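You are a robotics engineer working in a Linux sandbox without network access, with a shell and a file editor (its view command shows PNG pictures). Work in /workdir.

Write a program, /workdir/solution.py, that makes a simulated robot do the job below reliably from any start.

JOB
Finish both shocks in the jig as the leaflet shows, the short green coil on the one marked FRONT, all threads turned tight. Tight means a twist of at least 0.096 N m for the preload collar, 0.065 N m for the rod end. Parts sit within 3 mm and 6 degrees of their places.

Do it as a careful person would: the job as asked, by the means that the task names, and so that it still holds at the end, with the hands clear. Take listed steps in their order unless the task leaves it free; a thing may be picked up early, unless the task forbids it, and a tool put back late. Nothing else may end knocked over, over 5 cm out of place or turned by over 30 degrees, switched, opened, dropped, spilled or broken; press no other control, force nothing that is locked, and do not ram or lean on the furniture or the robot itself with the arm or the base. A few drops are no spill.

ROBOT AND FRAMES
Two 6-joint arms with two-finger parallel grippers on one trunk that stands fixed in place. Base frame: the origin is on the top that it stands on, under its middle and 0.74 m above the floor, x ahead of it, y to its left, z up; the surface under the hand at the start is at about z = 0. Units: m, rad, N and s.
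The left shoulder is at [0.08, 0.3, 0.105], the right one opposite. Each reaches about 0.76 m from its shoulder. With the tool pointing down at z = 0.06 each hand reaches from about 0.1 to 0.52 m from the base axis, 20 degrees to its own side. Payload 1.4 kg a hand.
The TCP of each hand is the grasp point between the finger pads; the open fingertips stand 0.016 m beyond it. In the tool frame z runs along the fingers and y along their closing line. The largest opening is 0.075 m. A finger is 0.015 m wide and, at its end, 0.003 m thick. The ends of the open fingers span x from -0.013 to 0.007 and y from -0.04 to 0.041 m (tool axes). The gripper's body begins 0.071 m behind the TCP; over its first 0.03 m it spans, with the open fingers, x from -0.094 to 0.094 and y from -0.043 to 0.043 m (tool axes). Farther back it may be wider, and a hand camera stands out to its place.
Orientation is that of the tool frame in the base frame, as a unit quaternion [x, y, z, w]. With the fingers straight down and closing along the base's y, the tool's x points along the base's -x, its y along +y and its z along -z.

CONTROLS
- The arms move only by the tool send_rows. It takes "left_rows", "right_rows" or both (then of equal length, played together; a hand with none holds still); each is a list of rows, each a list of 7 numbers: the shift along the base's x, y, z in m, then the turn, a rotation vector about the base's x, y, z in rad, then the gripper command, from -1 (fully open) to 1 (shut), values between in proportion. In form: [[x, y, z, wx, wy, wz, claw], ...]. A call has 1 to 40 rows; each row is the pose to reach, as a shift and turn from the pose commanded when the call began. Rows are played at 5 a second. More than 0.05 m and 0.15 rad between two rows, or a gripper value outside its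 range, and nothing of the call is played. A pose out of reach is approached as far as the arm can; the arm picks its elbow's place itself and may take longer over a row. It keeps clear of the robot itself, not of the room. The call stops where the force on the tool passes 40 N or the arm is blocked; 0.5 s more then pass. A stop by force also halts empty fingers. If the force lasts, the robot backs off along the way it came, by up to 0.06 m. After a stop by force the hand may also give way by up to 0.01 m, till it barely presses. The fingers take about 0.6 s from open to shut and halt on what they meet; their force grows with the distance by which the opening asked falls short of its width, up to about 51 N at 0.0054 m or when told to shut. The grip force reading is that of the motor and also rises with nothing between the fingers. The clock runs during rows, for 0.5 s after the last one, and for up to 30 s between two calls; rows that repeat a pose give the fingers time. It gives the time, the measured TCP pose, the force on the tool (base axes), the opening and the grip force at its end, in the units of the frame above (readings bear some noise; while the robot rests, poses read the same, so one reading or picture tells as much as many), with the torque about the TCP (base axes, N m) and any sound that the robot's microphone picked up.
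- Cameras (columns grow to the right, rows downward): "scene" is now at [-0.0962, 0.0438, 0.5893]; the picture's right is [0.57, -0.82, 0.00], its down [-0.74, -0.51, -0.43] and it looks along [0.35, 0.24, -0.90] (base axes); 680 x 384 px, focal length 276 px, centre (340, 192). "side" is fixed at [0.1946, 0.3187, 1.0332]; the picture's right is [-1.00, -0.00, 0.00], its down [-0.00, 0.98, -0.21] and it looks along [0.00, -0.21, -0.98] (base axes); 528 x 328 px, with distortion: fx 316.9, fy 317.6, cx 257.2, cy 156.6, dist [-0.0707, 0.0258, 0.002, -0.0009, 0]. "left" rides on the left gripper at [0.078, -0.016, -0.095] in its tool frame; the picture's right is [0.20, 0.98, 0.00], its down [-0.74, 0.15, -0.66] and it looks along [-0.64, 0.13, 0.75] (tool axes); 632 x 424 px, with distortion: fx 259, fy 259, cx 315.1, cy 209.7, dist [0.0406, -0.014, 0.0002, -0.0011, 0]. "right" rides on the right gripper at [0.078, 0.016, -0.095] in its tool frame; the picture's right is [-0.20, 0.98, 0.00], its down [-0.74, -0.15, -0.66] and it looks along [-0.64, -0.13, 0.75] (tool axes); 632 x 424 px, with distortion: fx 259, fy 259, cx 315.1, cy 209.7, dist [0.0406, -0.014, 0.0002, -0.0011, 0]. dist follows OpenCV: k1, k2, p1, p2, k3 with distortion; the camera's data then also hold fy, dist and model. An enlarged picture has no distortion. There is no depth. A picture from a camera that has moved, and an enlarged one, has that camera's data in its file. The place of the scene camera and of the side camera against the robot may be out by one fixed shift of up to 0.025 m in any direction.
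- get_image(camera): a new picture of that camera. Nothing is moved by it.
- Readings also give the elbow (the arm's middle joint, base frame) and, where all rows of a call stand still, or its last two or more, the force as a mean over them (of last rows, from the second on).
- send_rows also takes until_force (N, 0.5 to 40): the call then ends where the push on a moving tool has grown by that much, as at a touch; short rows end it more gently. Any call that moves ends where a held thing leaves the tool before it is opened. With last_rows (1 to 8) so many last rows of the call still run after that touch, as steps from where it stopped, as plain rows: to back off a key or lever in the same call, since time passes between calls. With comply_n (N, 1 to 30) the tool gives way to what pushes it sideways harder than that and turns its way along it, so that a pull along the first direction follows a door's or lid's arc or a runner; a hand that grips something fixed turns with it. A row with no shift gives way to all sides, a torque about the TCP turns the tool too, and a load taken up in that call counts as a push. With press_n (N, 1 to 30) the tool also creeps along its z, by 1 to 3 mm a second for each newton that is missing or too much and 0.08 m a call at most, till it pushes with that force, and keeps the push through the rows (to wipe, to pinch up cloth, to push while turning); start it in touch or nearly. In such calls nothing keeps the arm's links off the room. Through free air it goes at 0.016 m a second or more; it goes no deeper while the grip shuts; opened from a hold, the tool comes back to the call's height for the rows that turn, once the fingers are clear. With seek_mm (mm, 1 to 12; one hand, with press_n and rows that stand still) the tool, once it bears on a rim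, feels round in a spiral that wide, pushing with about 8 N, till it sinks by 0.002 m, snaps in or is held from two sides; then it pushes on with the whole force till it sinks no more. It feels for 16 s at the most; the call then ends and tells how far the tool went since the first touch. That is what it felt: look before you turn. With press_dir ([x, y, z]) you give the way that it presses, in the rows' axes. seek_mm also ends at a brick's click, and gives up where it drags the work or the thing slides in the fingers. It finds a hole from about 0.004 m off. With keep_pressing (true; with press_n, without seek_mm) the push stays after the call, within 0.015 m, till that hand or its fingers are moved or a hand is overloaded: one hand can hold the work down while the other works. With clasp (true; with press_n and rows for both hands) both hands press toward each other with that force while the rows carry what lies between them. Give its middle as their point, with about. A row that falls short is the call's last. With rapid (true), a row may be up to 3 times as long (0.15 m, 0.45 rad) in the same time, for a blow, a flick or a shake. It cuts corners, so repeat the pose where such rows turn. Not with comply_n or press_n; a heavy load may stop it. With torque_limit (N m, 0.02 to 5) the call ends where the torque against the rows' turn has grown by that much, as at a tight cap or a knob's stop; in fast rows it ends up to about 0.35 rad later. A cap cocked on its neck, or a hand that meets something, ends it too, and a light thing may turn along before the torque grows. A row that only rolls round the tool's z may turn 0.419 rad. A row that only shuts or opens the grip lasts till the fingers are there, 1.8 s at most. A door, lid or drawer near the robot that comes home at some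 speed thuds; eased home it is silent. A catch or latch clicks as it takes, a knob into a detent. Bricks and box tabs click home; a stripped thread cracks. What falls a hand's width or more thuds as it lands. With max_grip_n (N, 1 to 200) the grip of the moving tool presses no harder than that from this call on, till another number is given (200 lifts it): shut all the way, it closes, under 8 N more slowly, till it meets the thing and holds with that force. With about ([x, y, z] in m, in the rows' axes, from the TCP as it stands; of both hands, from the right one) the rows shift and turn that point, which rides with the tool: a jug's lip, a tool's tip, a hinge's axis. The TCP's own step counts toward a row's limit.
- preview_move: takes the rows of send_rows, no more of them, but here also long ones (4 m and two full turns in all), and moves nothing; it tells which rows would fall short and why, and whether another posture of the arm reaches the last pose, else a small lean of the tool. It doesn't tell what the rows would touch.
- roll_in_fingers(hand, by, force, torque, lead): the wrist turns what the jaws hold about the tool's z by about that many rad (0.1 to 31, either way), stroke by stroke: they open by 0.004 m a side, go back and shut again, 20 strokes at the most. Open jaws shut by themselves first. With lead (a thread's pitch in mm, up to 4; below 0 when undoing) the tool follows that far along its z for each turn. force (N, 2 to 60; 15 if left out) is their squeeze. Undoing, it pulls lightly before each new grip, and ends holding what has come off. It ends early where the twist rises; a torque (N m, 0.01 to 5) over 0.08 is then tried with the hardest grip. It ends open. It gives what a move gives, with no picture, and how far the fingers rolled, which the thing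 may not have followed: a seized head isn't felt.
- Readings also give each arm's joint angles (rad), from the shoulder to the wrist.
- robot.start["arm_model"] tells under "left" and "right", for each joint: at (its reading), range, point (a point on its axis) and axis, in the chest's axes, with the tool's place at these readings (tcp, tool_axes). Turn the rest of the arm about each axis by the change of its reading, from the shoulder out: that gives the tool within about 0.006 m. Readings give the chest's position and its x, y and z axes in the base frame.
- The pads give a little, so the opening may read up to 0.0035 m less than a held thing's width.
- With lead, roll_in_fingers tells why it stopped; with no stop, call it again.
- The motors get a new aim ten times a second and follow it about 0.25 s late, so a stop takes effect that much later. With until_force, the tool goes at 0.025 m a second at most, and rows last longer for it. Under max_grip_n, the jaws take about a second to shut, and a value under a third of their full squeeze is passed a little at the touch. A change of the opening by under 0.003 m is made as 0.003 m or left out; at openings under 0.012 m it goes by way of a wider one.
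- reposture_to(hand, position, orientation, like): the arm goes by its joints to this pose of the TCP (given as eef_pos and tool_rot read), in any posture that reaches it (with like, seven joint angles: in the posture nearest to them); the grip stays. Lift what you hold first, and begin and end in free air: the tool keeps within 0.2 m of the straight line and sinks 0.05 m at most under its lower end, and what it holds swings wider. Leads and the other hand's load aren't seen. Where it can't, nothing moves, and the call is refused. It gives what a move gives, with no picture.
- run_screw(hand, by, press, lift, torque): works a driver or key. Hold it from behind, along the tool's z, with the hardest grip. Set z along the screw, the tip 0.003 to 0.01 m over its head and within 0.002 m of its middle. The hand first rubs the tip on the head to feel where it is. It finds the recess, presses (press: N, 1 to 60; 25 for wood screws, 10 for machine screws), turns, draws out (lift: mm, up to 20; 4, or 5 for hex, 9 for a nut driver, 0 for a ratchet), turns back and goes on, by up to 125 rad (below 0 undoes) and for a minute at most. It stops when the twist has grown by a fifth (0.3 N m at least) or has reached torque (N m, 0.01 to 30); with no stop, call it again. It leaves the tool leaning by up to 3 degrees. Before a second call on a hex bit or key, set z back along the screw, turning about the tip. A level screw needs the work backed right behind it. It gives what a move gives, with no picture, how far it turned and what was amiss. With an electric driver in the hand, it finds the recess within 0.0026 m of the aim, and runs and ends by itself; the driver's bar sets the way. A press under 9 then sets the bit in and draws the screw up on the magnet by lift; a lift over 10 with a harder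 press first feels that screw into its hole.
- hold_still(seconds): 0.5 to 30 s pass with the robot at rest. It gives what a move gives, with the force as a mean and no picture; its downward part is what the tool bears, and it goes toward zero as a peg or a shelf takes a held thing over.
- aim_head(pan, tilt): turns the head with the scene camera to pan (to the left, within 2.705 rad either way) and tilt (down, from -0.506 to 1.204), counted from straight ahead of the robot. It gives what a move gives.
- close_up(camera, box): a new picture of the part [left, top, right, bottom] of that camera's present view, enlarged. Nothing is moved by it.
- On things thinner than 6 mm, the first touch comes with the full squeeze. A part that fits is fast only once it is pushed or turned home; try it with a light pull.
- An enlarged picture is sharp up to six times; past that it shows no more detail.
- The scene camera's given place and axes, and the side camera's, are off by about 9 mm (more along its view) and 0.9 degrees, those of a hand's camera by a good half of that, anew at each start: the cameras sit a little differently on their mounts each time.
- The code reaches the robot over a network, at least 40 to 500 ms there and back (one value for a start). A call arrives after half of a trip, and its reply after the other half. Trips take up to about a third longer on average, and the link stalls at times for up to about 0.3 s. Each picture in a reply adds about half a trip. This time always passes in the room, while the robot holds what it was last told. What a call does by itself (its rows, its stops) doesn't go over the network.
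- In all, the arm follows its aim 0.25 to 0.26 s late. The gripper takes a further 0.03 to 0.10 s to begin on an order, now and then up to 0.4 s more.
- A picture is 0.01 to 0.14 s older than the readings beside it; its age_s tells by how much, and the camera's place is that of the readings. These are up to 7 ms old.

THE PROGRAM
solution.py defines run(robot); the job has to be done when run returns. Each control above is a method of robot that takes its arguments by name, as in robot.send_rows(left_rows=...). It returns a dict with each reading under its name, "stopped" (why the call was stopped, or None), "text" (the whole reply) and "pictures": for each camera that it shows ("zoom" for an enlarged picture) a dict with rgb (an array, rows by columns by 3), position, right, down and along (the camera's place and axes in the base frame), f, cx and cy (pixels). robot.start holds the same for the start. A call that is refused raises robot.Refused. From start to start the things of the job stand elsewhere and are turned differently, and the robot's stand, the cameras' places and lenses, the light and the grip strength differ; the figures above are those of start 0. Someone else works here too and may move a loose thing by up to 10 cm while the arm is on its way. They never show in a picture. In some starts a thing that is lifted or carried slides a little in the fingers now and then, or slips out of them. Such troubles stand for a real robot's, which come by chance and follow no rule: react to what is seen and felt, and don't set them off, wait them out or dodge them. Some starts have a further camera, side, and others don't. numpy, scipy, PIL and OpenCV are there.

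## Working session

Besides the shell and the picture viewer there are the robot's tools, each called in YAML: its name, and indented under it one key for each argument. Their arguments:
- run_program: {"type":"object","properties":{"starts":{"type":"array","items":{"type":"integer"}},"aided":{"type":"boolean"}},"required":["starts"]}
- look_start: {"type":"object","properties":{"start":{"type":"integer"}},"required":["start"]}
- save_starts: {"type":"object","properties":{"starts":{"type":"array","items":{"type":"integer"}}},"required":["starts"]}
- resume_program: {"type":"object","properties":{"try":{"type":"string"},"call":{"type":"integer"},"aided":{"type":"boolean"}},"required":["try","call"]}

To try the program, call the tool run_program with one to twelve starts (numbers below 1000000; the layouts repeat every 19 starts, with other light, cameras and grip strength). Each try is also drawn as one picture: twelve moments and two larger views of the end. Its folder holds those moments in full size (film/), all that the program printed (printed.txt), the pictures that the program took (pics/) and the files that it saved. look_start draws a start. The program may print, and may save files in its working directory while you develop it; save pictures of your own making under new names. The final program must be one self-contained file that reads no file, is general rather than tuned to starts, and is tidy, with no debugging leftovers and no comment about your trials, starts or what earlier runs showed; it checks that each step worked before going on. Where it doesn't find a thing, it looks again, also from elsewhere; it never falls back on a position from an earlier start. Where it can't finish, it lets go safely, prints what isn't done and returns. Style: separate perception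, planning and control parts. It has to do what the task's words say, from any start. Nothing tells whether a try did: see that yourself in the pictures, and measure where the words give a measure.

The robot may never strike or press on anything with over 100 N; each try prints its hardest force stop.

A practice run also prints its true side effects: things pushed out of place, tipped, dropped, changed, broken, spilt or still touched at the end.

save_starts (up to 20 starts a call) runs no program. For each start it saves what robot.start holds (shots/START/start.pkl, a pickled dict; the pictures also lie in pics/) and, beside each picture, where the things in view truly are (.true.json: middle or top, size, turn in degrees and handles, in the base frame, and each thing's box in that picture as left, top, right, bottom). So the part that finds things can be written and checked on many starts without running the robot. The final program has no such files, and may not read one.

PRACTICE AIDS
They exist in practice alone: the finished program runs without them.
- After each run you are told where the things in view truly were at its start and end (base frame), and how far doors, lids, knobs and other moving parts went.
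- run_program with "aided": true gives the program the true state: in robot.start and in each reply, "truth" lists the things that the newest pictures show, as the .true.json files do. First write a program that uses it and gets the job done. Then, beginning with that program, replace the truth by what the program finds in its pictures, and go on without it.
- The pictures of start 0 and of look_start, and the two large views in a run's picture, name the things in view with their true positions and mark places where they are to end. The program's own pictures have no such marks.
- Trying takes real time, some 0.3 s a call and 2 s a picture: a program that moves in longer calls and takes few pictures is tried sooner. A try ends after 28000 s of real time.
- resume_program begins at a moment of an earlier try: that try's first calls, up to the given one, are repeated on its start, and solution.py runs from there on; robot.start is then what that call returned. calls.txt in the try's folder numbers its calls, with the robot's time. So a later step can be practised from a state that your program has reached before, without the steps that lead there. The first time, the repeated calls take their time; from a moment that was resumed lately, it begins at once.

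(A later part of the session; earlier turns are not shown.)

```bash
cd /workdir && cat src/g_task.py
```

```text
# =============================================================================
# Planning: what is known of the scene, and the choice of grips and places
# =============================================================================

HOVER = 35 * MM
SIGHT = 0.45
HEADINGS = np.arange(-180, 180, 10) * DEG
PARKED = np.array([0.15, -0.5, 1.65, 1.4, 0, 0])


class Part:
    """A loose part; while it is held, its pose is given in the tool's frame."""

    def __init__(self, kind, pose):
        self.kind, self.pose = kind, pose

    @property
    def centre(self):
        return transform(self.pose, self.kind.height / 2 * Z)

    @property
    def is_overturned(self):
        return self.kind in RINGS and self.pose[2, 2] < 0.7


class Scene:
    """Where everything is believed to be."""

    def __init__(self, calibration):
        self.calibration = calibration
        self.parts, self.furniture, self.clutter = [], [], []
        self.limits = np.array([0.45, 0.5, 0.5])  # how far the arms may go ahead, to the left and to the right
        self.floor = 0.14  # the hands stay above this while the table is unknown
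        self.mounted = {shock: [] for shock in SHOCKS}

    @property
    def jig(self):
        return self.calibration.jig

    def missing(self):
        """The kinds of which more are needed than are known."""
        needed = [kind for shock in SHOCKS for kind in shock.seats if kind not in self.mounted[shock]]
        return [kind for kind in dict.fromkeys(needed) if needed.count(kind) > len(self.loose(kind))]

    def add(self, kind, pose):
        """Note a loose part; if it seems sunk into the table, that is the arm's error."""
        self.parts.append(Part(kind, moved(pose, max(0, -lowest_point(kind, pose)) * Z)))
        self.limits[1:] = np.maximum(self.limits[1:], 0.08 + self.parts[-1].centre[1] * np.array([1, -1]))

    def loose(self, kind):
        return [part for part in self.parts if part.kind is kind]

    def on_axis(self, shock, height):
        return self.jig @ shock.frame @ make_pose(height * Z)

    def mounted_shape(self, *kinds):
        """The mounted parts of these kinds, in the jig's frame."""
        return [solid for shock in SHOCKS for kind in self.mounted[shock] if kind in kinds
                for solid in placed(kind.shape, shock.frame @ make_pose(shock.seats[kind] * Z))]

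    def obstacles(self):
        walls = [Obstacle(make_pose((limit + 1) * way), (1, 1, 1)) for limit, way in zip(self.limits, (X, Y, -Y))]
        return self.bodies() + self.clutter + walls

    def bodies(self):
        """The things whose shapes are known."""
        parts = [upright(each.pose, each.kind.radius, 0, each.kind.height, each, 0.1 * each.kind.height)
                 for each in self.parts]
        return self.fixtures() + self.furniture + parts

    def screens(self):
        """What surely hides the table, and may bear something that looks like a part."""
        return self.fixtures() + [Obstacle(each.pose, each.half - (0.04, 0.01, 0)) for each in self.furniture]

    def is_new(self, kind, pose):
        return all(norm(Part(kind, pose).centre - each.centre) > 22 * MM for each in self.loose(kind))

    def fixtures(self):
        """The robot's mast, and the jig with all that is on it."""
        found = [upright(make_pose((-0.02, 0, 0)), 0.07, 0, 0.7)]
        if self.jig is not None:
            found += [upright(self.jig, (0.024, 0.072), 0, 0.024), upright(self.jig, (0.012, 0.09), 0, 0.006)]
            for shock in SHOCKS:
                frame = self.on_axis(shock, 0)
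                found += [upright(frame @ KNOB_FRAME, 0.009, 0.0315, 0.0385),
                          upright(frame @ KNOB_FRAME, 0.002, 0, 0.032),
                          upright(frame, 0.01, 0, shock.body_top + 0.008, shock),
                          upright(frame, 0.002, 0, shock.tip, shock)]
                found += [upright(frame, kind.radius, 0, shock.seats[kind] + kind.height, shock)
                          for kind in self.mounted[shock]]
        return found


def grip_poses(frames, pitch, reach):
    """Tool poses that grip at the origin of each frame, across its z axis, with the tips reach below it."""
    axes = frames[:, :3, :3] @ hand_axes(0, pitch)
    sine, cosine = -unit(axes[:, 2, ::2]).T
    x = (1 + 5 * sine) * MM
    z = FINGERTIP - (reach - np.maximum((7 * MM - x) * sine, (-5 * MM - x) * sine)) / np.maximum(cosine, 0.6)
    poses = frames.copy()
    poses[:, :3, :3] = axes
    poses[:, :3, 3] -= axes[:, :, 0] * x[:, None] + axes[:, :, 2] * z[:, None]
    return poses


def grip_places(part):
    """Where the part can be gripped, as (its pose, frame, spins, pitches, width, merit); angles in degrees.

    Only a grip with the merit 0 is good enough to mount the part with.
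    """
    kind, pose = part.kind, part.pose
    around, from_above = np.arange(0, 360, 10), np.arange(-30, 51, 10)
    if kind is ROD_END:
        across, flat = np.r_[-140:-45:8, 52:145:8], np.pi / 2 * X * -np.sign(pose[2, 1])
        return [(pose, make_pose(EYE_HEIGHT * Z), (-90, 90), across, 14 * MM, 0),
                (pose, make_pose(6 * MM * Z), (-115, -90, -65, 65, 90, 115), across, 13 * MM, -0.3),
                (pose, make_pose(17 * MM * Z, flat), (-115, -65, 65, 115), from_above, 22 * MM, -0.6),
                (pose, make_pose(14 * MM * Z, flat), (0, 180), from_above, 28 * MM, -0.5)]
    if kind in COILS:
        return [(end, make_pose(height * Z), around, np.arange(-90, 91, 10), 26 * MM, 0)
                for end in (pose, end_for_end(kind, pose)) if end[2, 2] > -0.7
                for height in (kind.height / 2, kind.height - 17 * MM)]
    rim = make_pose((5.5 if kind is COLLAR else 6.3) * MM * Z)
    places = [(pose, rim, around, from_above, 2 * kind.radius, 0)]
    if part.is_overturned:
        places += [(pose, rim, around, (-90, -70, 70, 90), 2 * kind.radius, -0.1)]
        places += [(pose, rim @ make_pose(turn=np.pi * X), around, (pitch,), 2 * kind.radius, (pitch - 47) / 10)
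                   for pitch in (-20, 0, 20, 38, 45)]
    return places


def grips(part, skewed):
    """Ways to take the part from above, as (tool poses, the part's pose, opening, merit).

    Skewed grips are off centre, lean sideways and open less, to get at a part in a tight spot.
    """
    skews = [make_pose(shift * MM * X, lean * DEG * X) for shift in (-3, 0, 3) for lean in (-18, -9, 0, 9, 18)]
    skews = make_pose(12 * MM * Z) @ np.array(skews if skewed else [ORIGIN]) @ make_pose(-12 * MM * Z)
    reach = (3.2 if part.kind is ROD_END else 10 if part.kind in COILS else 4) * MM
    for pose, frame, spins, pitches, width, merit in grip_places(part):
        frames = pose @ frame @ spun(np.multiply(spins, DEG))
        for pitch in pitches:
            tools = np.vstack(grip_poses(frames, pitch * DEG, reach)[:, None] @ skews)
            tools = tools[(tools[:, 2, 2] < -0.55) & (np.abs(tools[:, 2, 1]) < 0.55)]
            if len(tools):
                yield tools, pose, width + (6 if skewed else 9) * MM, merit - skewed


def lift_over(part, tools):
    """How far the tool has to rise from a grip for the fingertips to be well above the part."""
    top = part.centre[2] + abs(part.pose[2, 2]) * part.kind.height / 2 + norm(part.pose[:2, 2]) * part.kind.radius
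    return max(HOVER, top + FINGERTIP + 10 * MM - np.min(tools[..., 2, 3]))


def square_hold(hold):
    """The held part's frame, spun about its own axis so that its y axis follows the closing line."""
    x = unit(np.cross(Y, hold[:3, 2]))
    return make_pose(hold[:3, 3], np.c_[x, np.cross(hold[:3, 2], x), hold[:3, 2]])


def release_height(kind, shock):
    return shock.tip - 75 * MM if kind is COLLAR else shock.seats[kind]


def resting_pose(kind, pose, share):
    """The part, turned by a share of the way from pose to how it would rest, on the table at the origin."""
    axis = pose[:3, 2]
    if abs(axis[2]) > 0.7:
        turn = swing(axis, np.sign(axis[2]) * Z)
    elif kind is ROD_END:
        turn = swing(np.sign(pose[2, 1]) * pose[:3, 1], Z + 0.14 * unit(axis * (1, 1, 0)))
    else:
        turn = swing(axis, axis * (1, 1, 0))
    rest = make_pose(turn=rotation(share * turn) @ pose[:3, :3]) @ make_pose(-kind.height / 2 * Z)
    return moved(rest, -lowest_point(kind, rest) * Z)


def table_grid(near, far, aside, step):
    return np.array(list(itertools.product(np.arange(near, far, step), np.arange(-aside, aside + MM, step), [5 * MM])))


class Pick:
    """A planned grip on a part, the way up from it, and whether the part can be mounted without a new grip."""

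    def __init__(self, score, arm, part, pose, tool, way, opening, direct):
        self.score, self.arm, self.part, self.pose = score, arm, part, pose
        self.tool, self.way, self.opening, self.direct = tool, way, opening, direct
        self.lift = lift_over(part, tool)


class Strokes:
    """A plan for turning a part: the grip, the heading to come in by and the headings of a stroke."""

    def __init__(self, arm, height, pitch, entry, headings):
        self.arm, self.height, self.pitch, self.entry, self.headings = arm, height, pitch, entry, headings
        self.sweep = headings[0] - headings[-1]


class Planner:
    """Chooses arms, grips and places by the room that they leave."""

    def __init__(self, scene, arms):
        self.scene, self.arms = scene, arms
        self.random = np.random.default_rng(0)
        self.mishaps, self.barred = [], []  # tool poses where something went wrong, and that the robot refused

    @staticmethod
    def parked(arm):
        return PARKED * (np.sign(arm.kinematics.base[1]), 1, 1, 1, 1, 1)

    def other(self, arm):
        return self.arms[1 - self.arms.index(arm)]

    def space(self, arm, gap, held=None, ignore=None, other_parked=True):
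        other = self.other(arm)
        obstacles = without(self.scene.obstacles(), ignore)
        obstacles += limbs(other.kinematics, self.parked(other) if other_parked else other.joints)
        balls = hand_balls(gap) if held is None else np.vstack([part_balls(held.kind, held.pose), hand_balls(gap)])
        keep_outs = keep_out(arm.kinematics) + keep_out(other.kinematics)
        return Space(arm.model, obstacles, keep_outs, balls, self.scene.floor)

    def rate(self, arm, space, paths, slack=0.0):
        """Scores from 0 to 3 for tool poses stacked by path and station; negative where a path is barred."""
        joints = arm.kinematics.joints(paths)
        margin = arm.margin(joints).min(1)
        scores = np.full(len(paths), -9.0)
        usable = margin > 0.04
        if usable.any():
            room = space.clearance(joints[usable].reshape(-1, 6)).reshape(usable.sum(), -1).min(1) + slack
            scores[usable] = np.where(room < 0, room, 1.7 * ramp(room, 0, 6 * MM) + 0.3 * ramp(room, 0, 20 * MM)
                                      + np.sqrt(ramp(margin[usable], 0.04, 0.6)))
        for pose, factor in [(each, 0.7) for each in self.mishaps] + [(each, -1) for each in self.barred]:
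            alike = (np.abs(paths - pose)[..., :3, :] < (0.3, 0.3, 0.3, 0.04)).all((2, 3)).any(1)
            scores[alike & (scores > 0)] *= factor
        return scores

    def openness(self, arm, target, eyes, ignore=None):
        """How well each of the eyes sees the target: 1 or more if freely, below 0 if something is in the way."""
        other, along = self.other(arm), np.geomspace(0.1, 1, 12)[:, None, None] * (eyes - target)
        bodies = self.scene.bodies() + limbs(other.kinematics, self.parked(other))
        room = np.min([each.distance(target + along) for each in without(bodies, ignore)], axis=0)
        return (room / np.minimum(0.4 * np.linalg.norm(along, axis=-1), 0.03)).min(0)

    def vantage(self, arm, target, earlier, ignore):
        """A score and joint angles for a close, steep and open view of the target, unlike the earlier angles."""
        q = self.random.uniform((-1.9, -0.9, 0.5, 0.3, -0.8, -1.7), (1.9, 1, 2.3, 1.75, 0.8, 1.7), (20000, 6))
        cameras = arm.kinematics.pose(q) @ arm.model.mount
        sights = cameras[:, :3, 3] - target
        right, down, ahead = -np.einsum("ni,nij->jn", sights, cameras[:, :3, :3])
        framed = (np.abs(right) < 0.35 * ahead) & (np.abs(down + 0.47 * ahead) < 0.12 * ahead) & (arm.margin(q) > 0.08)
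        q, sights = q[framed], sights[framed]
        if not len(q):
            return -np.inf, None
        openness = self.openness(arm, target, target + sights, ignore)
        novelty = np.min([np.linalg.norm(q - each, axis=1) for each in earlier] + [np.full(len(q), 1.5)], axis=0)
        clearance = self.space(arm, MAX_GAP).clearance(q)
        scores = (3 * ramp(openness, -1, 1) + novelty + ramp(unit(sights)[:, 2], 0.4, 0.85) + 10 * clearance
                  - 8 * np.abs(np.linalg.norm(sights, axis=1) - 0.25) - 0.07 * np.abs(q - arm.joints).sum(1))
        scores[(clearance < 0.028) | (openness < -0.5)] = -np.inf
        return scores.max(), q[scores.argmax()]

    def mounting(self, arm, kind, hold, shock):
        """The best score and heading for lowering a part that is held like this onto the shock."""
        heights = np.linspace(shock.tip + 14 * MM, release_height(kind, shock), 3)
        stations = np.array([self.scene.on_axis(shock, height) for height in heights])
        paths = stations @ spun(HEADINGS)[:, None] @ inverse(square_hold(hold))
        scores = self.rate(arm, self.space(arm, 2 * kind.radius + 12 * MM), paths)
        scores = np.where(scores < 0, scores, scores * (0.9 + 0.1 * np.cos(HEADINGS)))
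        return scores.max(), HEADINGS[scores.argmax()]

    def pick(self, part, shock, slack=0.0):
        """The best way to take the part with the shock in mind, or None; slack is taken off the safety margins."""
        picks = self.picks(part, shock, {})
        if all(pick.score < 1.2 for pick in picks):
            picks += self.picks(part, shock, {}, skewed=True, slack=slack)
        return max(picks, key=lambda pick: pick.score, default=None)

    def picks(self, part, shock, mountings, only_direct=False, skewed=False, slack=0.0):
        """The best pick for each arm and kind of grip; to a skewed grip the hand may also come along its fingers."""
        picks, slants = [], (0, 0.6) if skewed else (0,)
        for (tools, pose, opening, merit), arm, slant in itertools.product(grips(part, skewed), self.arms, slants):
            hold = inverse(tools[0]) @ pose
            key = arm, merit, *np.round(hold[::2, 2], 2), round(hold[:3, 3] @ hold[:3, 2] / (6 * MM))
            if key not in mountings:
                fit_to_mount = merit == 0 and part.kind in shock.seats
                mountings[key] = self.mounting(arm, part.kind, hold, shock)[0] if fit_to_mount else 0
            direct = mountings[key] > 2
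            if only_direct and not direct:
                continue
            ways = (1 - slant) * Z + slant * tools[:, :3, 2] / tools[:, 2:3, 2]
            paths = np.repeat(tools[:, None], 3, axis=1)
            paths[..., :3, 3] += np.linspace(0, lift_over(part, tools) * ways, 3, axis=1)
            scores = self.rate(arm, self.space(arm, opening, ignore=part), paths, slack)
            tools, ways, scores = tools[scores > 0], ways[scores > 0], scores[scores > 0]
            if len(tools):
                scores += merit + 0.5 * direct * mountings[key] - 0.1 * slant - self.awkwardness(arm, part, tools)
                best = scores.argmax()
                picks.append(Pick(scores[best], arm, part, pose, tools[best], ways[best], opening, direct))
        return picks

    def awkwardness(self, arm, part, tools):
        """What speaks against each of these grips: a leaning hand, or a poor view of the part."""
        eyes = (tools @ arm.model.mount)[:, :3, 3]
        end_on = ramp(np.abs(unit(eyes - part.centre) @ part.pose[:3, 2]), 0.87, 0.96) * (part.kind in COILS)
        hidden = ramp(self.openness(arm, part.centre, eyes, part), 0.3, -0.3)
        return np.abs(tools[:, 2, 1]) + 0.9 * (np.arcsin(tools[:, 2, 0]) + 0.25) ** 2 + hidden + end_on

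    def free_spots(self, room, from_jig):
        """Places on the table between the arms with at least that much room, the roomiest first."""
        grid = table_grid(0.09, 0.37, 0.39, 0.015)
        obstacles = self.scene.obstacles() + [upright(make_pose(arm.kinematics.base), 0.11, -1, 1) for arm in self.arms]
        free = np.minimum(np.min([each.distance(grid) for each in obstacles], axis=0), room + 0.04)
        worth = np.where(free > room, 1 + free - 0.05 * np.linalg.norm(grid - 0.2 * X, axis=1), 0)
        worth[np.linalg.norm(grid - self.scene.jig[:3, 3], axis=1) < from_jig] = 0
        while worth.max() > 0:
            spot = grid[worth.argmax()]
            worth[np.linalg.norm(grid - spot, axis=1) < 0.05] = 0
            yield spot * (1, 1, 0)

    def relay(self, arm, shock):
        """The tool pose with which to set the held part down, to take it again for the shock."""
        kind, mountings, best, best_score = arm.held.kind, {}, None, -1
        space = self.space(arm, arm.gap + 12 * MM)
        for least, share in itertools.product((1.5, 0), (1, 0.5, 0)):
            resting = resting_pose(kind, arm.pick.tool @ arm.held.pose, share)
            standing = abs(resting[2, 2]) > 0.7
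            room = max(kind.radius, 0 if standing else kind.height / 2) + 18 * MM
            for spot in itertools.islice(self.free_spots(room, 0.2 if standing and kind in COILS else 0), 12):
                tools = make_pose(spot) @ spun(HEADINGS[::2]) @ resting @ inverse(arm.held.pose)
                scores = self.rate(arm, space, np.stack([make_pose(up * Z) @ tools for up in (3 * MM, HOVER)], axis=1))
                for i in np.argsort(-scores)[:min((scores > least).sum(), 1 if standing else len(tools))]:
                    picks = self.picks(Part(kind, tools[i] @ arm.held.pose), shock, mountings, only_direct=True)
                    score = scores[i] / 3 + max((pick.score for pick in picks), default=0)
                    if score > best_score:
                        best, best_score = tools[i], score
                if best_score > 5:
                    break
            if best is not None:
                return best
        raise Setback(f"no room to set the {kind.name} down")

    def righting(self, arm):
        """The tool pose that sets the held ring down as nearly right side up as can be, or None."""
        space, grip = self.space(arm, arm.gap + 12 * MM), inverse(square_hold(arm.held.pose))
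        spots = list(itertools.islice(self.free_spots(0.045, 0.1), 20))
        for tilt, side, spot in itertools.product((0, 25, 50, 90, 95, 99, 102, 106, 112), (-1, 1), spots):
            resting = make_pose(turn=side * tilt * DEG * Y)
            tools = make_pose(spot - lowest_point(arm.held.kind, resting) * Z) @ spun(HEADINGS) @ resting @ grip
            scores = self.rate(arm, space, np.stack([tools, make_pose(HOVER * Z) @ tools], axis=1))
            if scores.max() > 1.8:
                return tools[scores.argmax()]
        return None

    def turning_poses(self, shock, height, pitch, headings):
        return grip_poses(self.scene.on_axis(shock, height) @ spun(headings), pitch, 4 * MM)

    def way_in(self, shock, height, pitch, headings):
        """Tool poses, by heading and station, from above the shaft down to a grip at that height."""
        if height > shock.tip:
            stations = [(height + 22 * MM, max(pitch, 25 * DEG)), (height, pitch)]
        else:
            stations = [(shock.tip + 15 * MM, 30 * DEG), (shock.tip - 30 * MM, 10 * DEG),
                        (shock.tip - 70 * MM, pitch), (height, pitch)]
        return np.stack([self.turning_poses(shock, *station, headings) for station in stations], axis=1)

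    def strokes(self, kind, shock):
        """The plan with the longest strokes for screwing the part down; None if there is no room."""
        height = shock.seats[kind] + (6.5 * MM if kind is COLLAR else EYE_HEIGHT + 1 * MM)
        pitches = np.multiply((-12, -10) if kind is COLLAR else (10, 20, 30), DEG)
        headings, plans = HEADINGS[::-1], []
        for arm, pitch in itertools.product(self.arms, pitches):
            space = self.space(arm, 40 * MM)
            free = self.rate(arm, space, self.turning_poses(shock, height, pitch, headings)[:, None]) > 1.8
            way_in = self.way_in(shock, height, pitch, headings)
            entry = self.rate(arm, space, way_in)
            for run in np.split(np.flatnonzero(free), np.flatnonzero(np.diff(np.flatnonzero(free)) > 1) + 1):
                if len(run) > 3 and entry[run].max() > 1:
                    plans.append(Strokes(arm, height, pitch, headings[run[entry[run].argmax()]], headings[run]))
        return max(plans, key=lambda plan: plan.sweep, default=None)

    def blocker(self, shock, is_possible):
        """A pick of a loose part without which is_possible() holds, or None."""
        parts = self.scene.parts
        for part in sorted(parts, key=lambda each: -each.kind.height):
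            self.scene.parts = [each for each in parts if each is not part]
            helps = is_possible()
            self.scene.parts = parts
            pick = self.pick(part, shock) if helps else None
            if pick:
                pick.direct = False
                return pick
        return None


class Coverage:
    """Places on the table, each weighted by how much it is still worth a look."""

    def __init__(self, centre, spread, screens):
        self.places = table_grid(0, 0.53, 0.5, 0.025)
        self.weights = 1 / (1 + (np.linalg.norm((self.places - centre)[:, :2], axis=1) / spread) ** 4)
        for each in screens:
            self.weights *= each.distance(np.linspace(self.places, self.places + 0.3 * Z, 20)).min(0) > 0
        self.nearness = np.exp(-(np.linalg.norm(self.places[:, None] - self.places, axis=2) / 0.08) ** 2)

    def next_target(self):
        """The place round which most is left to see; it counts for less from now on."""
        best = (self.nearness @ self.weights * self.weights ** 0.3).argmax()
        self.weights *= 1 - 0.6 * self.nearness[best]
        return self.places[best]

    def mark(self, view, mask):
        pixels = view.project(self.places)
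        shown = view.contains(pixels, 15) & (sample(np.float32(mask), pixels[None])[0] < 0.5)
        self.weights *= 1 - 0.85 * shown * ramp(np.linalg.norm(self.places - view.eye, axis=1), SIGHT, SIGHT - 0.08)
```

```bash
cd /workdir && cat src/f_plan.py; cat src/b_shapes.py
```

```text
# =============================================================================
# Planning: clearance and free paths
# =============================================================================


class Setback(Exception):
    """A step did not work out; it may be tried again."""


class OutOfReach(Setback):
    """The arm can't take a pose, or would come too near the robot itself."""

    def __init__(self):
        super().__init__("out of reach")


class HeldUp(Setback):
    """The hand does not get to where it is sent."""

    def __init__(self):
        super().__init__("the hand is held up")


class Failure(Exception):
    """The job can't be finished."""


class Obstacle:
    """A box, or with two half sizes a cylinder about its z axis. Its doubt is how far off it may be."""

    def __init__(self, pose, half, owner=None, doubt=0.0):
        self.pose, self.half, self.owner, self.doubt = pose, np.array(half, float), owner, doubt

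    def distance(self, points):
        local = np.abs((points - self.pose[:3, 3]) @ self.pose[:3, :3])
        if len(self.half) == 2:
            local = np.stack([np.hypot(local[..., 0], local[..., 1]), local[..., 2]], -1)
        beyond = local - self.half
        return np.sqrt((np.maximum(beyond, 0) ** 2).sum(-1)) + np.minimum(beyond.max(-1), 0) - self.doubt

    def points(self):
        """Points that fill it."""
        local = np.array(list(itertools.product(np.linspace(-1, 1, 5), repeat=3)))
        if len(self.half) == 2:
            local[:, :2] = unit(local[:, :2])
        return transform(self.pose, local * self.half[[0, -2, -1]])


class Clutter(Obstacle):
    """Whatever stands on the marked cells of the table's map, up to a height."""

    def __init__(self, cells, height):
        low, high = MAP_CORNER[:2] + MM * np.percentile(np.argwhere(cells), (0, 100), axis=0)
        super().__init__(make_pose((*(low + high) / 2, 0)), (*(high - low) / 2, height))
        self.aside = np.uint8(cv2.distanceTransform(np.uint8(~cells), cv2.DIST_L2, 5).clip(0, 255))

    def distance(self, points):
        cells = np.clip(((points - MAP_CORNER)[..., :2] / MM).round().astype(int), 0, np.subtract(MAP_SIZE, 1))
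        return np.hypot(MM * self.aside[cells[..., 0], cells[..., 1]], np.maximum(points[..., 2] - self.half[2], 0))


def without(obstacles, owner):
    return [each for each in obstacles if owner is None or each.owner is not owner]


def upright(frame, half, bottom, top, owner=None, doubt=0.0):
    """An obstacle along the z axis of frame; half is a radius, or the half sizes in x and y."""
    return Obstacle(frame @ make_pose((0, 0, (bottom + top) / 2)), np.r_[half, (top - bottom) / 2], owner, doubt)


def beam(start, end, radius):
    return upright(make_pose(start, swing(Z + 1e-6 * X, end - start)), radius, -radius, norm(end - start) + radius)


def keep_out(kinematics):
    """The room round an arm's foot that the robot keeps its hands out of, going by its motors' readings."""
    foot = make_pose(kinematics.base * (1, 1, 0))
    return [upright(foot, 0.02, 0.06, 0.11, doubt=0.048),
            Obstacle(moved(foot, (0.002, 0, 0.04)), (0, 0.072, 0), doubt=0.046)]


def limbs(kinematics, q):
    """An arm as obstacles, from its foot to its hand."""
    foot = make_pose(kinematics.base * (1, 1, 0))
    tool, joints, _ = kinematics.links(q)
    return [upright(foot, (0.04, 0.104), 0, 0.022), upright(foot, 0.058, 0, 0.12),
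            *(beam(joints[i + 1], joints[i + 2], radius) for i, radius in enumerate(LINK_RADII)),
            upright(tool, (0.11, 0.05), -0.19, FINGERTIP)]


def finger_balls():
    """Balls (x, y, z, radius) that fill one finger, with y counted from its pad."""
    balls = []
    for z, back in ((14.5, -6), (11, -9), (7, -13), (2, -17), (-4, -23), (-11, -29), (-20, -37), (-31, -47),
                    (-44, -66), (-58, -102)):
        inner, outer = (np.interp(-z, -FINGER_SECTIONS[:, 0], FINGER_SECTIONS[:, k]) for k in (3, 4))
        radius = (outer - inner) / 2
        for x in np.linspace(back + radius, 7 - radius, min(6, int((7 - back) / radius / 1.5))):
            balls.append((x, inner + radius, z, radius))
    return MM * np.array(balls)


FINGER_BALLS = finger_balls()
BODY_BALLS = MM * np.array(
    [(x, y, -82, 13) for x in (-82, -58, -33, -9) for y in (-32, -16, 0, 16, 32)]
    + [(-44, 0, z, 34) for z in (-110, -135, -160)] + [(-82, 0, -104, 19)]
    + [(x, 0, -127, 14) for x in (0, 20, 40, 60)] + [(93, y, -117, 20) for y in (-16, 16)])
LINK_RADII = (0.05, 0.06, 0.045)
REACHING_DOWN = np.array([0, 0.4, 1.6, 1.1, 0, 0])


def hand_balls(gap):
    finger = FINGER_BALLS + (0, gap / 2, 0, 0)
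    return np.vstack([finger, finger * (1, -1, 1, 1), BODY_BALLS])


def part_balls(kind, pose):
    """Balls along the wall of a part that has this pose."""
    radius = 4 * MM
    angles = np.arange(8) * np.pi / 4
    centres = [((kind.radius - radius) * np.cos(a), (kind.radius - radius) * np.sin(a), z) for a in angles
               for z in np.linspace(radius, kind.height - radius, 1 + int(kind.height / (13 * MM)))]
    return np.c_[transform(pose, centres), np.full(len(centres), radius)]


class Space:
    """The room that one arm has among the obstacles, with its hand made of the given balls."""

    def __init__(self, model, obstacles, keep_outs, balls, floor):
        self.kinematics, self.offsets = model.kinematics, model.offsets(REACHING_DOWN)
        self.obstacles, self.keep_outs, self.balls = obstacles, keep_outs, balls
        self.barred_to_hand = [*limbs(self.kinematics, REACHING_DOWN)[:2], upright(ORIGIN, 2, -2, floor)]

    def body(self, q):
        """The balls of the hand and then of the links, as centres for a stack of joint angles and radii."""
        tool, joints, axes = self.kinematics.links(q)
        hand = self.balls[:, :3] @ tool[:, :3, :3].transpose(0, 2, 1) + tool[:, None, :3, 3]
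        links = [np.linspace(joints[:, i + 1], joints[:, i + 2], 5, axis=1)[:, 1:] for i in range(3)]
        motor = joints[:, 4:5] - 0.065 * axes[:, 4:5]
        return np.concatenate([hand, *links, motor], axis=1), np.r_[self.balls[:, 3], np.repeat(LINK_RADII, 4), 0.053]

    def clearance(self, q):
        """The least distance to anything, up to 5 cm, for each of a stack of joint angles."""
        points, radii = self.body(q)
        hand, links = np.split(points, [len(self.balls)], axis=1)
        upper_arm = np.linalg.norm(hand[:, -len(BODY_BALLS):, None] - links[:, None, :4], axis=-1).min(-1) - 0.035
        hand_as_read = self.body(q - self.offsets)[0][:, :len(self.balls)]
        above_table = points[..., 2] - radii
        above_table[:, :len(self.balls)] *= np.where(self.balls[:, 2] > 0, 5, 1)  # fingertips may come close
        least = np.min([above_table.min(1),
                        *((each.distance(hand) - self.balls[:, 3]).min(1) for each in self.barred_to_hand),
                        *((each.distance(hand_as_read) - self.balls[:, 3]).min(1) for each in self.keep_outs),
                        (upper_arm - BODY_BALLS[:, 3]).min(1), np.full(len(q), 0.05)], axis=0)
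        for obstacle in self.obstacles:
            extent = np.abs(obstacle.pose[:3, :3]) @ obstacle.half[[0, -2, -1]] + obstacle.doubt
            reach = extent + (radii + np.maximum(least, 0)[:, None])[..., None]
            rows, columns = np.nonzero((np.abs(points - obstacle.pose[:3, 3]) < reach).all(-1))
            np.minimum.at(least, rows, obstacle.distance(points[rows, columns]) - radii[columns])
        return least

    def is_free(self, corners, allowed):
        path = np.vstack([np.linspace(a, b, 2 + int(np.abs(b - a).max() / 0.03)) for a, b in zip(corners, corners[1:])])
        return all((self.clearance(part) >= allowed(part)).all() for part in (path[::5], path))

    def route(self, start, goal, wanted=22 * MM):
        """The corners of a free path in joint space; near its ends it may be as tight as they are."""
        at_ends = self.clearance(np.array([start, goal])) - 2 * MM

        def allowed(path):
            away = np.abs(path[:, None] - (start, goal)).max(-1)
            return np.minimum((at_ends + 0.04 * away).min(1), wanted)

        if self.is_free([start, goal], allowed):
            return [goal]
        random = np.random.default_rng(0)
        for scatter in (0.1, 0.3, 0.6):
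            routes = []
            for _ in range(60):
                shares = [(0, 1), (0,), (1,), (0.5,), (0, 0.5, 1)][random.integers(5)]
                lift = random.uniform(0, 0.25 + scatter, 3) * (-0.5, -0.8, 0.5)
                corners = [start + share * (goal - start) + np.r_[0, lift, 0, 0]
                           + random.normal(0, scatter * (1 if share == 0.5 else 0.3), 6) for share in shares]
                corners = np.clip(corners, self.kinematics.lower + 0.1, self.kinematics.upper - 0.1)
                if self.kinematics.margin(corners).min() > 0:
                    routes.append(np.array([start, *corners, goal]))
            for corners in sorted(routes, key=lambda c: np.linalg.norm(np.diff(c, axis=0), axis=1).sum()):
                if self.is_free(corners, allowed):
                    return list(corners[1:])
            wanted *= 0.7
        raise Setback("no free path")


# =============================================================================
# The shapes of the kit and of the fingers
# =============================================================================

NOTHING, METAL, WOOD, WHITE_WALL, WHITE, BRASS, BLACK, GREEN, ORANGE, BLUE, RED = range(11)
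ORIGIN = np.eye(4)


def box_shape(half_x, half_y, height, material):
    corners = itertools.product((-half_x, half_x), (-half_y, half_y), (0, height))
    return [(Block(list(corners), material), ORIGIN)]


class Kind:
    """A kind of loose part. Its frame lies in its lower face, with z up its axis as it is mounted."""

    def __init__(self, name, material, radius, height, shape):
        self.name, self.material, self.shape = name, material, shape
        self.radius, self.height = radius * MM, height * MM


class Coil(Kind):
    """A coil spring: its shape is its envelope, and its wire runs round both ends and along a helix."""

    def __init__(self, name, material, height, turns, wire=1.0, mean=12.0, shrink=0.98):
        envelope = Lathe((0, 0, material), (13, 0, material), (13, height, material), (0, height))
        super().__init__(name, material, 13, height, [(envelope, ORIGIN)])
        self.lead = (height - 2 * wire) * MM / turns
        angle = 2 * np.pi * np.arange(-1 + 1 / 64, turns + 1, 1 / 32)
        rising = (angle > 0) & (angle < 2 * np.pi * turns)
        radius = mean * MM * np.where(rising, shrink, 1)
        self.wire = np.c_[radius * np.cos(angle), radius * np.sin(angle),
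                          wire * MM + self.lead * np.clip(angle / (2 * np.pi), 0, turns)]


COLLAR = Kind("preload collar", RED, 15, 9, [(Lathe(
    (11, 0.3, RED), (14.5, 0.3, RED), (14.85, 0.6, RED), (14.85, 8.5, RED), (14.5, 8.8, RED), (10, 8.8, RED),
    (10, 2, RED), (11, 0.3)), ORIGIN)])
GREEN_COIL = Coil("short green coil", GREEN, 68, 7)
ORANGE_COIL = Coil("long orange coil", ORANGE, 84, 9)
CUP = Kind("spring cup", WHITE, 14, 12, [(Lathe(
    (3.2, 0, WHITE_WALL), (9, 0, WHITE), (9, 2.9, WHITE), (13.8, 2.9, WHITE_WALL), (14, 5, WHITE_WALL),
    (14, 8.93, WHITE), (5.8, 12, WHITE), (2.4, 12, METAL), (2.4, 0.75, WHITE_WALL), (3.2, 0)), ORIGIN)])
EYE_HEIGHT = 20.45 * MM
ROD_END = Kind("rod end", BLACK, 7, 28, [
    (Lathe((0, 0, BLACK), (5.88, 0, BLACK), (5.88, 10.05, BLACK), (3.35, 15.5, BLACK), (0, 15.5)), ORIGIN),
    (Lathe((0, -4.35, BRASS), (3.05, -4.35, BRASS), (3.05, -3.43, BLACK), (6.5, -3.43, BLACK), (7.04, -2.5, BLACK),
           (7.04, 2.5, BLACK), (6.5, 3.43, BLACK), (3.05, 3.43, BRASS), (3.05, 4.35, BRASS), (0, 4.35)),
     make_pose(EYE_HEIGHT * Z, np.pi / 2 * X))])
COILS, RINGS = (GREEN_COIL, ORANGE_COIL), (COLLAR, CUP)


def lowest_point(kind, pose):
    return min(own[2, 3] + (solid.outline @ (-norm(own[:2, 2]), own[2, 2])).min()
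               for solid, own in placed(kind.shape, pose))


def end_for_end(kind, pose):
    return pose @ make_pose(kind.height * Z, np.pi * X)


class Shock:
    """One of the two shock bodies, with its measures in the jig's frame."""

    def __init__(self, name, y, body_top, tip, coil):
        self.name, self.body_top, self.tip = name, body_top * MM, tip * MM
        self.frame = make_pose((0, y * MM, 0))
        self.solid = Lathe((0, 24, BLUE), (12.77, 24, BLUE), (12.77, 31.05, BLUE), (11.9, 31.95, BLUE),
                           (9.8, 31.95, BRASS), (9.8, body_top, BRASS), (6.46, body_top + 3, BLACK),
                           (6.46, body_top + 7.95, BLACK), (2.85, body_top + 11.7, BLACK), (2, body_top + 11.7, METAL),
                           (2, tip - 0.7, METAL), (1.3, tip, METAL), (0, tip))
        self.seats = {COLLAR: 32 * MM, coil: 41 * MM, CUP: 37.9 * MM + coil.height, ROD_END: 49.9 * MM + coil.height}


FRONT, REAR = SHOCKS = Shock("FRONT", 42.1, 75.9, 125.1, GREEN_COIL), Shock("REAR", -42.1, 89.9, 141.0, ORANGE_COIL)
KNOB = Lathe((0, 31.85, BLACK), (8.6, 31.85, BLACK), (8.6, 38.2, BLACK), (0, 38.2))
KNOB_FRAME = make_pose(13.35 * MM * Z, np.pi / 2 * Y)
JIG = box_shape(23.55, 71.7, 24, METAL) + [
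    solid for shock in SHOCKS for solid in placed([(shock.solid, ORIGIN), (KNOB, KNOB_FRAME)], shock.frame)]
BOARD_SIZE, PEG_RADIUS = (100, 124), 9  # mm
PEG_PLACES = np.array(list(itertools.product((-27, 27), (-40, -31, 31, 40))))  # for either way round

MAX_GAP = 75 * MM
FINGERTIP = 16 * MM
FINGER_SECTIONS = np.array([  # z, the ends in x, and the inner and outer face in y, in mm
    (16, -5, 7, 0, 2.8), (-11.3, -28.9, 7.1, 0.76, 7.66), (-56, -62.1, 7.4, 3.57, 26.2)])
FINGER_BLOCKS = [
    (Block([(x, side * y, z) for z, *ends in pair for x in ends[:2] for y in ends[2:]], BLACK), side)
    for side in (-1, 1) for pair in zip(FINGER_SECTIONS, FINGER_SECTIONS[1:])]
PALM = [(Block([(x, y, z) for x, z in ((10, -56), (-38, -24), (-100, -24), (-100, -80), (10, -80))
                for y in (-90, 90)], METAL), ORIGIN)]


def finger_shape(gap):
    return [(block, make_pose((0, side * gap / 2, 0))) for block, side in FINGER_BLOCKS]


# =============================================================================
# The arm's kinematics
# =============================================================================

JOINTS = [0, 1, 3, 4, 5, 6]


def axis_rotations(axis, angles):
    k = skew(axis)
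    return np.eye(3) + np.sin(angles)[..., None, None] * k + (1 - np.cos(angles))[..., None, None] * (k @ k)


class Kinematics:
    """Closed-form kinematics: azimuth, three pitch joints, a sideways joint and a roll."""

    def __init__(self, model, chest):
        points, axes = np.array(model["point"])[JOINTS] + chest, np.array(model["axis"])[JOINTS]
        tool = make_pose(model["tcp"] + chest, Rotation.from_matrix(np.transpose(model["tool_axes"])).as_matrix())
        wrist = points[4] + axes[4] * ((points[5] - points[4]) @ axes[4])
        self.base = np.r_[points[0, :2], points[1, 2]]
        self.reach_offset = norm((points[1] - points[0])[:2])
        self.lengths = np.linalg.norm(np.diff([*points[1:4], wrist], axis=0), axis=1)
        self.tool_offset = (tool[:3, 3] - wrist) @ tool[:3, :3]
        joints = self.joints(tool)
        signs = np.sign((self.links(joints)[2] * axes).sum(1))
        limits = joints + signs * (np.array(model["range"])[JOINTS].T - np.array(model["at"])[JOINTS])
        self.lower, self.upper = limits.min(0), limits.max(0)

    def links(self, q):
        """The tool's pose, and a point and the direction of each joint's axis; q may be a stack."""
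        pitches = np.cumsum(q[..., 1:4], axis=-1)
        plane = axis_rotations(Z, q[..., 0])
        out, across = plane[..., 0], plane[..., 1]
        points = [self.base + 0 * out, self.base + self.reach_offset * out]
        for i, length in enumerate(self.lengths):
            pitch = pitches[..., i, None]
            points.append(points[-1] + length * (np.sin(pitch) * out + np.cos(pitch) * Z))
        wrist = plane @ axis_rotations(Y, pitches[..., 2]) @ axis_rotations(X, q[..., 4])
        tool = np.zeros((*q.shape[:-1], 4, 4))
        tool[..., :3, :3] = wrist @ axis_rotations(Z, q[..., 5])
        tool[..., :3, 3] = points[-1] + tool[..., :3, :3] @ self.tool_offset
        tool[..., 3, 3] = 1
        axes = [Z + 0 * out, across, across, across, wrist[..., 0], wrist[..., 2]]
        return tool, np.stack(points + points[-1:], -2), np.stack(axes, -2)

    def pose(self, q):
        return self.links(q)[0]

    def jacobian(self, q, about):
        _, points, axes = self.links(q)
        return np.c_[np.cross(axes, about - points), axes].T

    def joints(self, tool):
        """The joint angles for a pose or a stack of poses; NaN where it is out of reach."""
        wrist = tool[..., :3, 3] - tool[..., :3, :3] @ self.tool_offset - self.base
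        azimuth = np.arctan2(wrist[..., 1], wrist[..., 0])
        local = axis_rotations(Z, -azimuth) @ tool[..., :3, :3]
        pitch = np.arctan2(local[..., 0, 2], local[..., 2, 2]) % (2 * np.pi)
        upper_arm, forearm, hand = self.lengths
        out = np.hypot(wrist[..., 0], wrist[..., 1]) - self.reach_offset - hand * np.sin(pitch)
        up = wrist[..., 2] - hand * np.cos(pitch)
        with np.errstate(invalid="ignore"):
            elbow = np.arccos((out ** 2 + up ** 2 - upper_arm ** 2 - forearm ** 2) / (2 * upper_arm * forearm))
            sideways = -np.arcsin(local[..., 1, 2])
        shoulder = np.arctan2(out, up) - np.arctan2(forearm * np.sin(elbow), upper_arm + forearm * np.cos(elbow))
        roll = np.arctan2(local[..., 1, 0], local[..., 1, 1])
        return np.stack([azimuth, shoulder, elbow, pitch - shoulder - elbow, sideways, roll], -1)

    def margin(self, q):
        """How far the joints are from their ends and from the stretched elbow and wrist; -1 if out of reach."""
        keep_off = np.array([0, 0, 0.3, 0, 0.15, 0])
        return np.nan_to_num(np.minimum(q - self.lower - keep_off, self.upper - keep_off - q).min(-1), nan=-1)


def hand_axes(heading, pitch=0.0, lean=0.0):
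    """Tool axes with the camera behind the fingers as seen along heading; pitch lifts the fingers forward."""
    return axis_rotations(Z, np.asarray(heading)) @ axis_rotations(X, np.asarray(lean)) @ axis_rotations(
        Y, np.pi - np.asarray(pitch))
```

```bash
cd /workdir && cat t31.py; cat ls.py; cat xjob.py x7.py; cat lg.sh; ls runs/038_start63 | head -30
```

```text
exec(open('ls.py').read())
for r in ('034','036'):
  s=job(f'runs/{r}_start50/done6.pkl');P=s.planner
  part=s.scene.loose(ROD_END)[0]
  for sk in (False,True):
   for p in sorted(P.picks(part,REAR,{},skewed=sk),key=lambda p:-p.score)[:5]:
    a=p.arm;out=[]
    for lift in (0,p.lift/2,p.lift):
        q=a.kinematics.joints(moved(p.tool,lift*p.way))
        sp=P.space(a,p.opening,ignore=part);pts,rr=sp.body(a.to_motors(q)[None]);n=len(sp.balls)
        out+=[(round(sp.clearance(q[None])[0]*1000),round(1000*min((o.distance(pts[0,:n])-rr[:n]).min() for o in sp.keep_outs)))]
    print(r,sk,a.side,round(p.score,2),p.tool[:3,0].round(2),p.tool[:3,2].round(2),p.way.round(2),round(p.opening*1000),out)
exec(open('/workdir/dv.py').read())
import types,os
exec(open('/workdir/xtruth.py').read())
class U(pickle.Unpickler):
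    def find_class(s,m,n): return globals()[n] if n in globals() and not m.startswith(('numpy','builtins','scipy')) else super().find_class(m,n)
def job(path): return U(open(path,'rb')).load()[0]
def snaps(r,s):
    out=[]
    for side,m,n,pose,robot in s.snapshots:
        v=loadview(r,n);v.moved(pose@inverse(v.pose));v.robot=robot;out.append(v)
    return out
def short(k): return k.name.split()[-2 if k in COILS else -1]
def plan_map(s,T=None):
    sc=s.scene;im=np.full((*MAP_SIZE,3),255,np.uint8)
    for c in sc.clutter: im[c.aside==0]=cv2.applyColorMap(np.uint8([[c.half[2]/0.14*255+30]]),cv2.COLORMAP_JET)[0,0]
    t=Scene(sc.calibration)
    if T: fill_scene(t,T)
    for O,col in ((t.bodies(),(0,0,0)),(sc.bodies(),(0,160,0))):
      for o in O: cv2.polylines(im,[cv2.convexHull(np.int32((o.points()-MAP_CORNER)[:,1::-1]*1000))],True,col,2)
    return im[::-1,::-1]
Planner.barred=[]
def fmt(x):
    if isinstance(x, np.ndarray) and x.shape == (4, 4): return '<%s z%s>' % ((x[:3, 3] * 1000).round(1), x[:3, 2].round(3))
    if isinstance(x, Fit): return 'Fit(%.2f,%d,%s)' % (x.support, x.count, fmt(x.pose))
    if isinstance(x, Pick): H = inverse(x.tool) @ x.pose; return 'Pick(%s %s %.2f th%d w%d %s)' % (x.arm.side, fmt(x.part), x.score, np.arctan2(-H[0, 2], -H[2, 2]) / DEG, x.opening * 1000, x.direct)
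    if isinstance(x, Part): return x.kind.name + fmt(x.pose)
    if isinstance(x, Strokes): return 'Strokes(%s p%d %s)' % (x.arm.side, x.pitch / DEG, x.headings[[0, -1]] / DEG)
    if isinstance(x, float): return '%.4f' % x
    if isinstance(x, (list, tuple)): return '[' + ', '.join(map(fmt, x[:9])) + ']'
    return getattr(x, 'name', getattr(x, 'side', str(x)[:40]))
DEPTH = [0]
def traced(owner, name, before=False, args=True, after=None):
    f = getattr(owner, name) if owner else globals()[name]
    def g(*a, **k):
        A = ' '.join(map(fmt, a[1:None if args is True else 2])) if args else ''
        if before: log(' ' * DEPTH[0] + '%d > %s %s' % (Spy.n, name, A), 't=%.0f' % (Spy.last or {}).get('time_s', 0))
        DEPTH[0] += 1
        try: r = f(*a, **k)
        except Setback as e: log(' ' * DEPTH[0] + '%d SETBACK in %s: %s' % (Spy.n, name, e)); raise
        finally: DEPTH[0] -= 1
        if not before: log(' ' * DEPTH[0] + '%d %s %s -> %s' % (Spy.n, name, A, after(*a) if after else fmt(r)))
        return r
    if owner: setattr(owner, name, g)
    else: globals()[name] = g
def armstate(a, *_): return 'lag %s j%s F%s M%s gap %.1f' % ((difference(a.reading, a.command)[:3] * 1000).round(1), ((a.kinematics.joints(a.command) - a.motors) * 1000).round().astype(int), a.force.round(1), a.moment, a.gap * 1000) + (' part ' + fmt(a.pose @ a.held.pose) if a.held else '')
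for n in ('take', 'set_down', 'tighten', 'recover', 'complete', 'search'): traced(Job, n, True)
traced(Threading, 'run', True); traced(Screwing, 'run', True); traced(Workplace, 'measure'); traced(Planner, 'strokes'); traced(Screwing, 'stroke'); traced(Screwing, 'bears_twist')
traced(None, 'fit_part', args=1); traced(None, 'fit_fingers', args=False); traced(Workplace, 'visit', args=1); traced(Calibration, 'add_jig', args=False, after=lambda s, h, q, c, f: fmt(f) + str((h.play * 1000).round(1)))
traced(Workplace, 'check_hold', after=lambda s, a: fmt(a.held) + str(true_things(a.held.kind.name, a.pose[:3, 3]) or '')[:40])
traced(Arm, 'follow', args=False, after=armstate); traced(Arm, 'settle', args=False, after=lambda a, g, *_: str((difference(a.pose, g) * SC).round(1)))
def save(job, name):
    job.snapshots = [s if isinstance(s[0], str) else (s[0].side, s[1], s[2].n, s[2].pose, s[3]) for s in job.snapshots]; log('SAVE', name, Spy.n); pickle.dump((job, Spy.n), open(name + '.pkl', 'wb'))
def restore(robot, path):
    s, Spy.n = pickle.load(open('/workdir/runs/' + path + '.pkl', 'rb')); s.robot = robot
    for a in s.arms: a.robot = a.camera.robot = robot
    return s
def overlay(view, shapes, name):
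    img = np.clip(view.rgb[..., ::-1] * 140, 0, 255).astype(np.uint8)
    for k, shape in enumerate(shapes):
        P, N, M = visible_edges(view, shape, [x for o in shapes if o is not shape for x in o] + view.hidden, 3 * norm(shape[0][1][:3, 3] - view.eye) / view.focal)
        for u in view.project(P): cv2.circle(img, (int(round(u[0])), int(round(u[1]))), 1, ((0, 255, 0), (255, 0, 255), (0, 255, 255))[k % 3], -1)
    cv2.imwrite(name, img)

_run, _survey, _complete = run, Job.survey, Job.complete
def survey(s): _survey(s); s.T = s.robot.start.get('truth'); save(s, 'survey'); log('PARTS', fmt(s.scene.parts), fmt(s.scene.missing()))
def complete(s, kind, shock): _complete(s, kind, shock); save(s, 'done%d' % len(s.done))
Job.survey, Job.complete = survey, complete
def run(robot):
    try: _run(Spy(robot))
    except Exception: log(traceback.format_exc()); print('CRASH')
    T = robot.get_image(camera='scene').get('truth') or []
    log('END tilts', [(t['name'].split()[-1], t['tilt']) for t in T if t['name'].split()[-1] in ('cup', 'coil', 'end', 'collar')])
    log('END cpu', time.process_time())
_as = Job.assemble
def assemble(s):
    try: _as(s)
    except Exception: log(traceback.format_exc()); raise
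Job.assemble = assemble
_fp = fit_part
def fit_part(view, kind, *a):
    f = _fp(view, kind, *a); view.fits = getattr(view, 'fits', []) + [(kind.name, f.pose, f.support)]; pickle.dump(view.fits, open(f'views/{view.n:03d}.fit', 'wb')); return f
#!/bin/bash
# lg.sh run_start [from to]
f=/workdir/runs/$1/log.txt
if [ -z "$2" ]; then grep -E ' > (take|set_down|recover|search)|SETBACK|!!|measure|END|Error' $f | grep -v 'torque grew' | sed 's/preload //g; s/short //g; s/long //g; s/spring //g; s/  */ /g; s/; the commanded pose.*//' | cut -c1-130
else awk -v a=$2 -v b=$3 '{n=($1=="!!")?$2:$1} n>=a&&n<=b' $f | sed 's/preload //g; s/short //g; s/long //g; s/spring //g; s/  */ /g' | cut -c1-${W:-170}; fi
calls.txt
done0.pkl
done1.pkl
done2.pkl
done3.pkl
done4.pkl
done5.pkl
done6.pkl
done7.pkl
film
film.png
log.txt
pics
printed.txt
solution.py
survey.pkl
views
```

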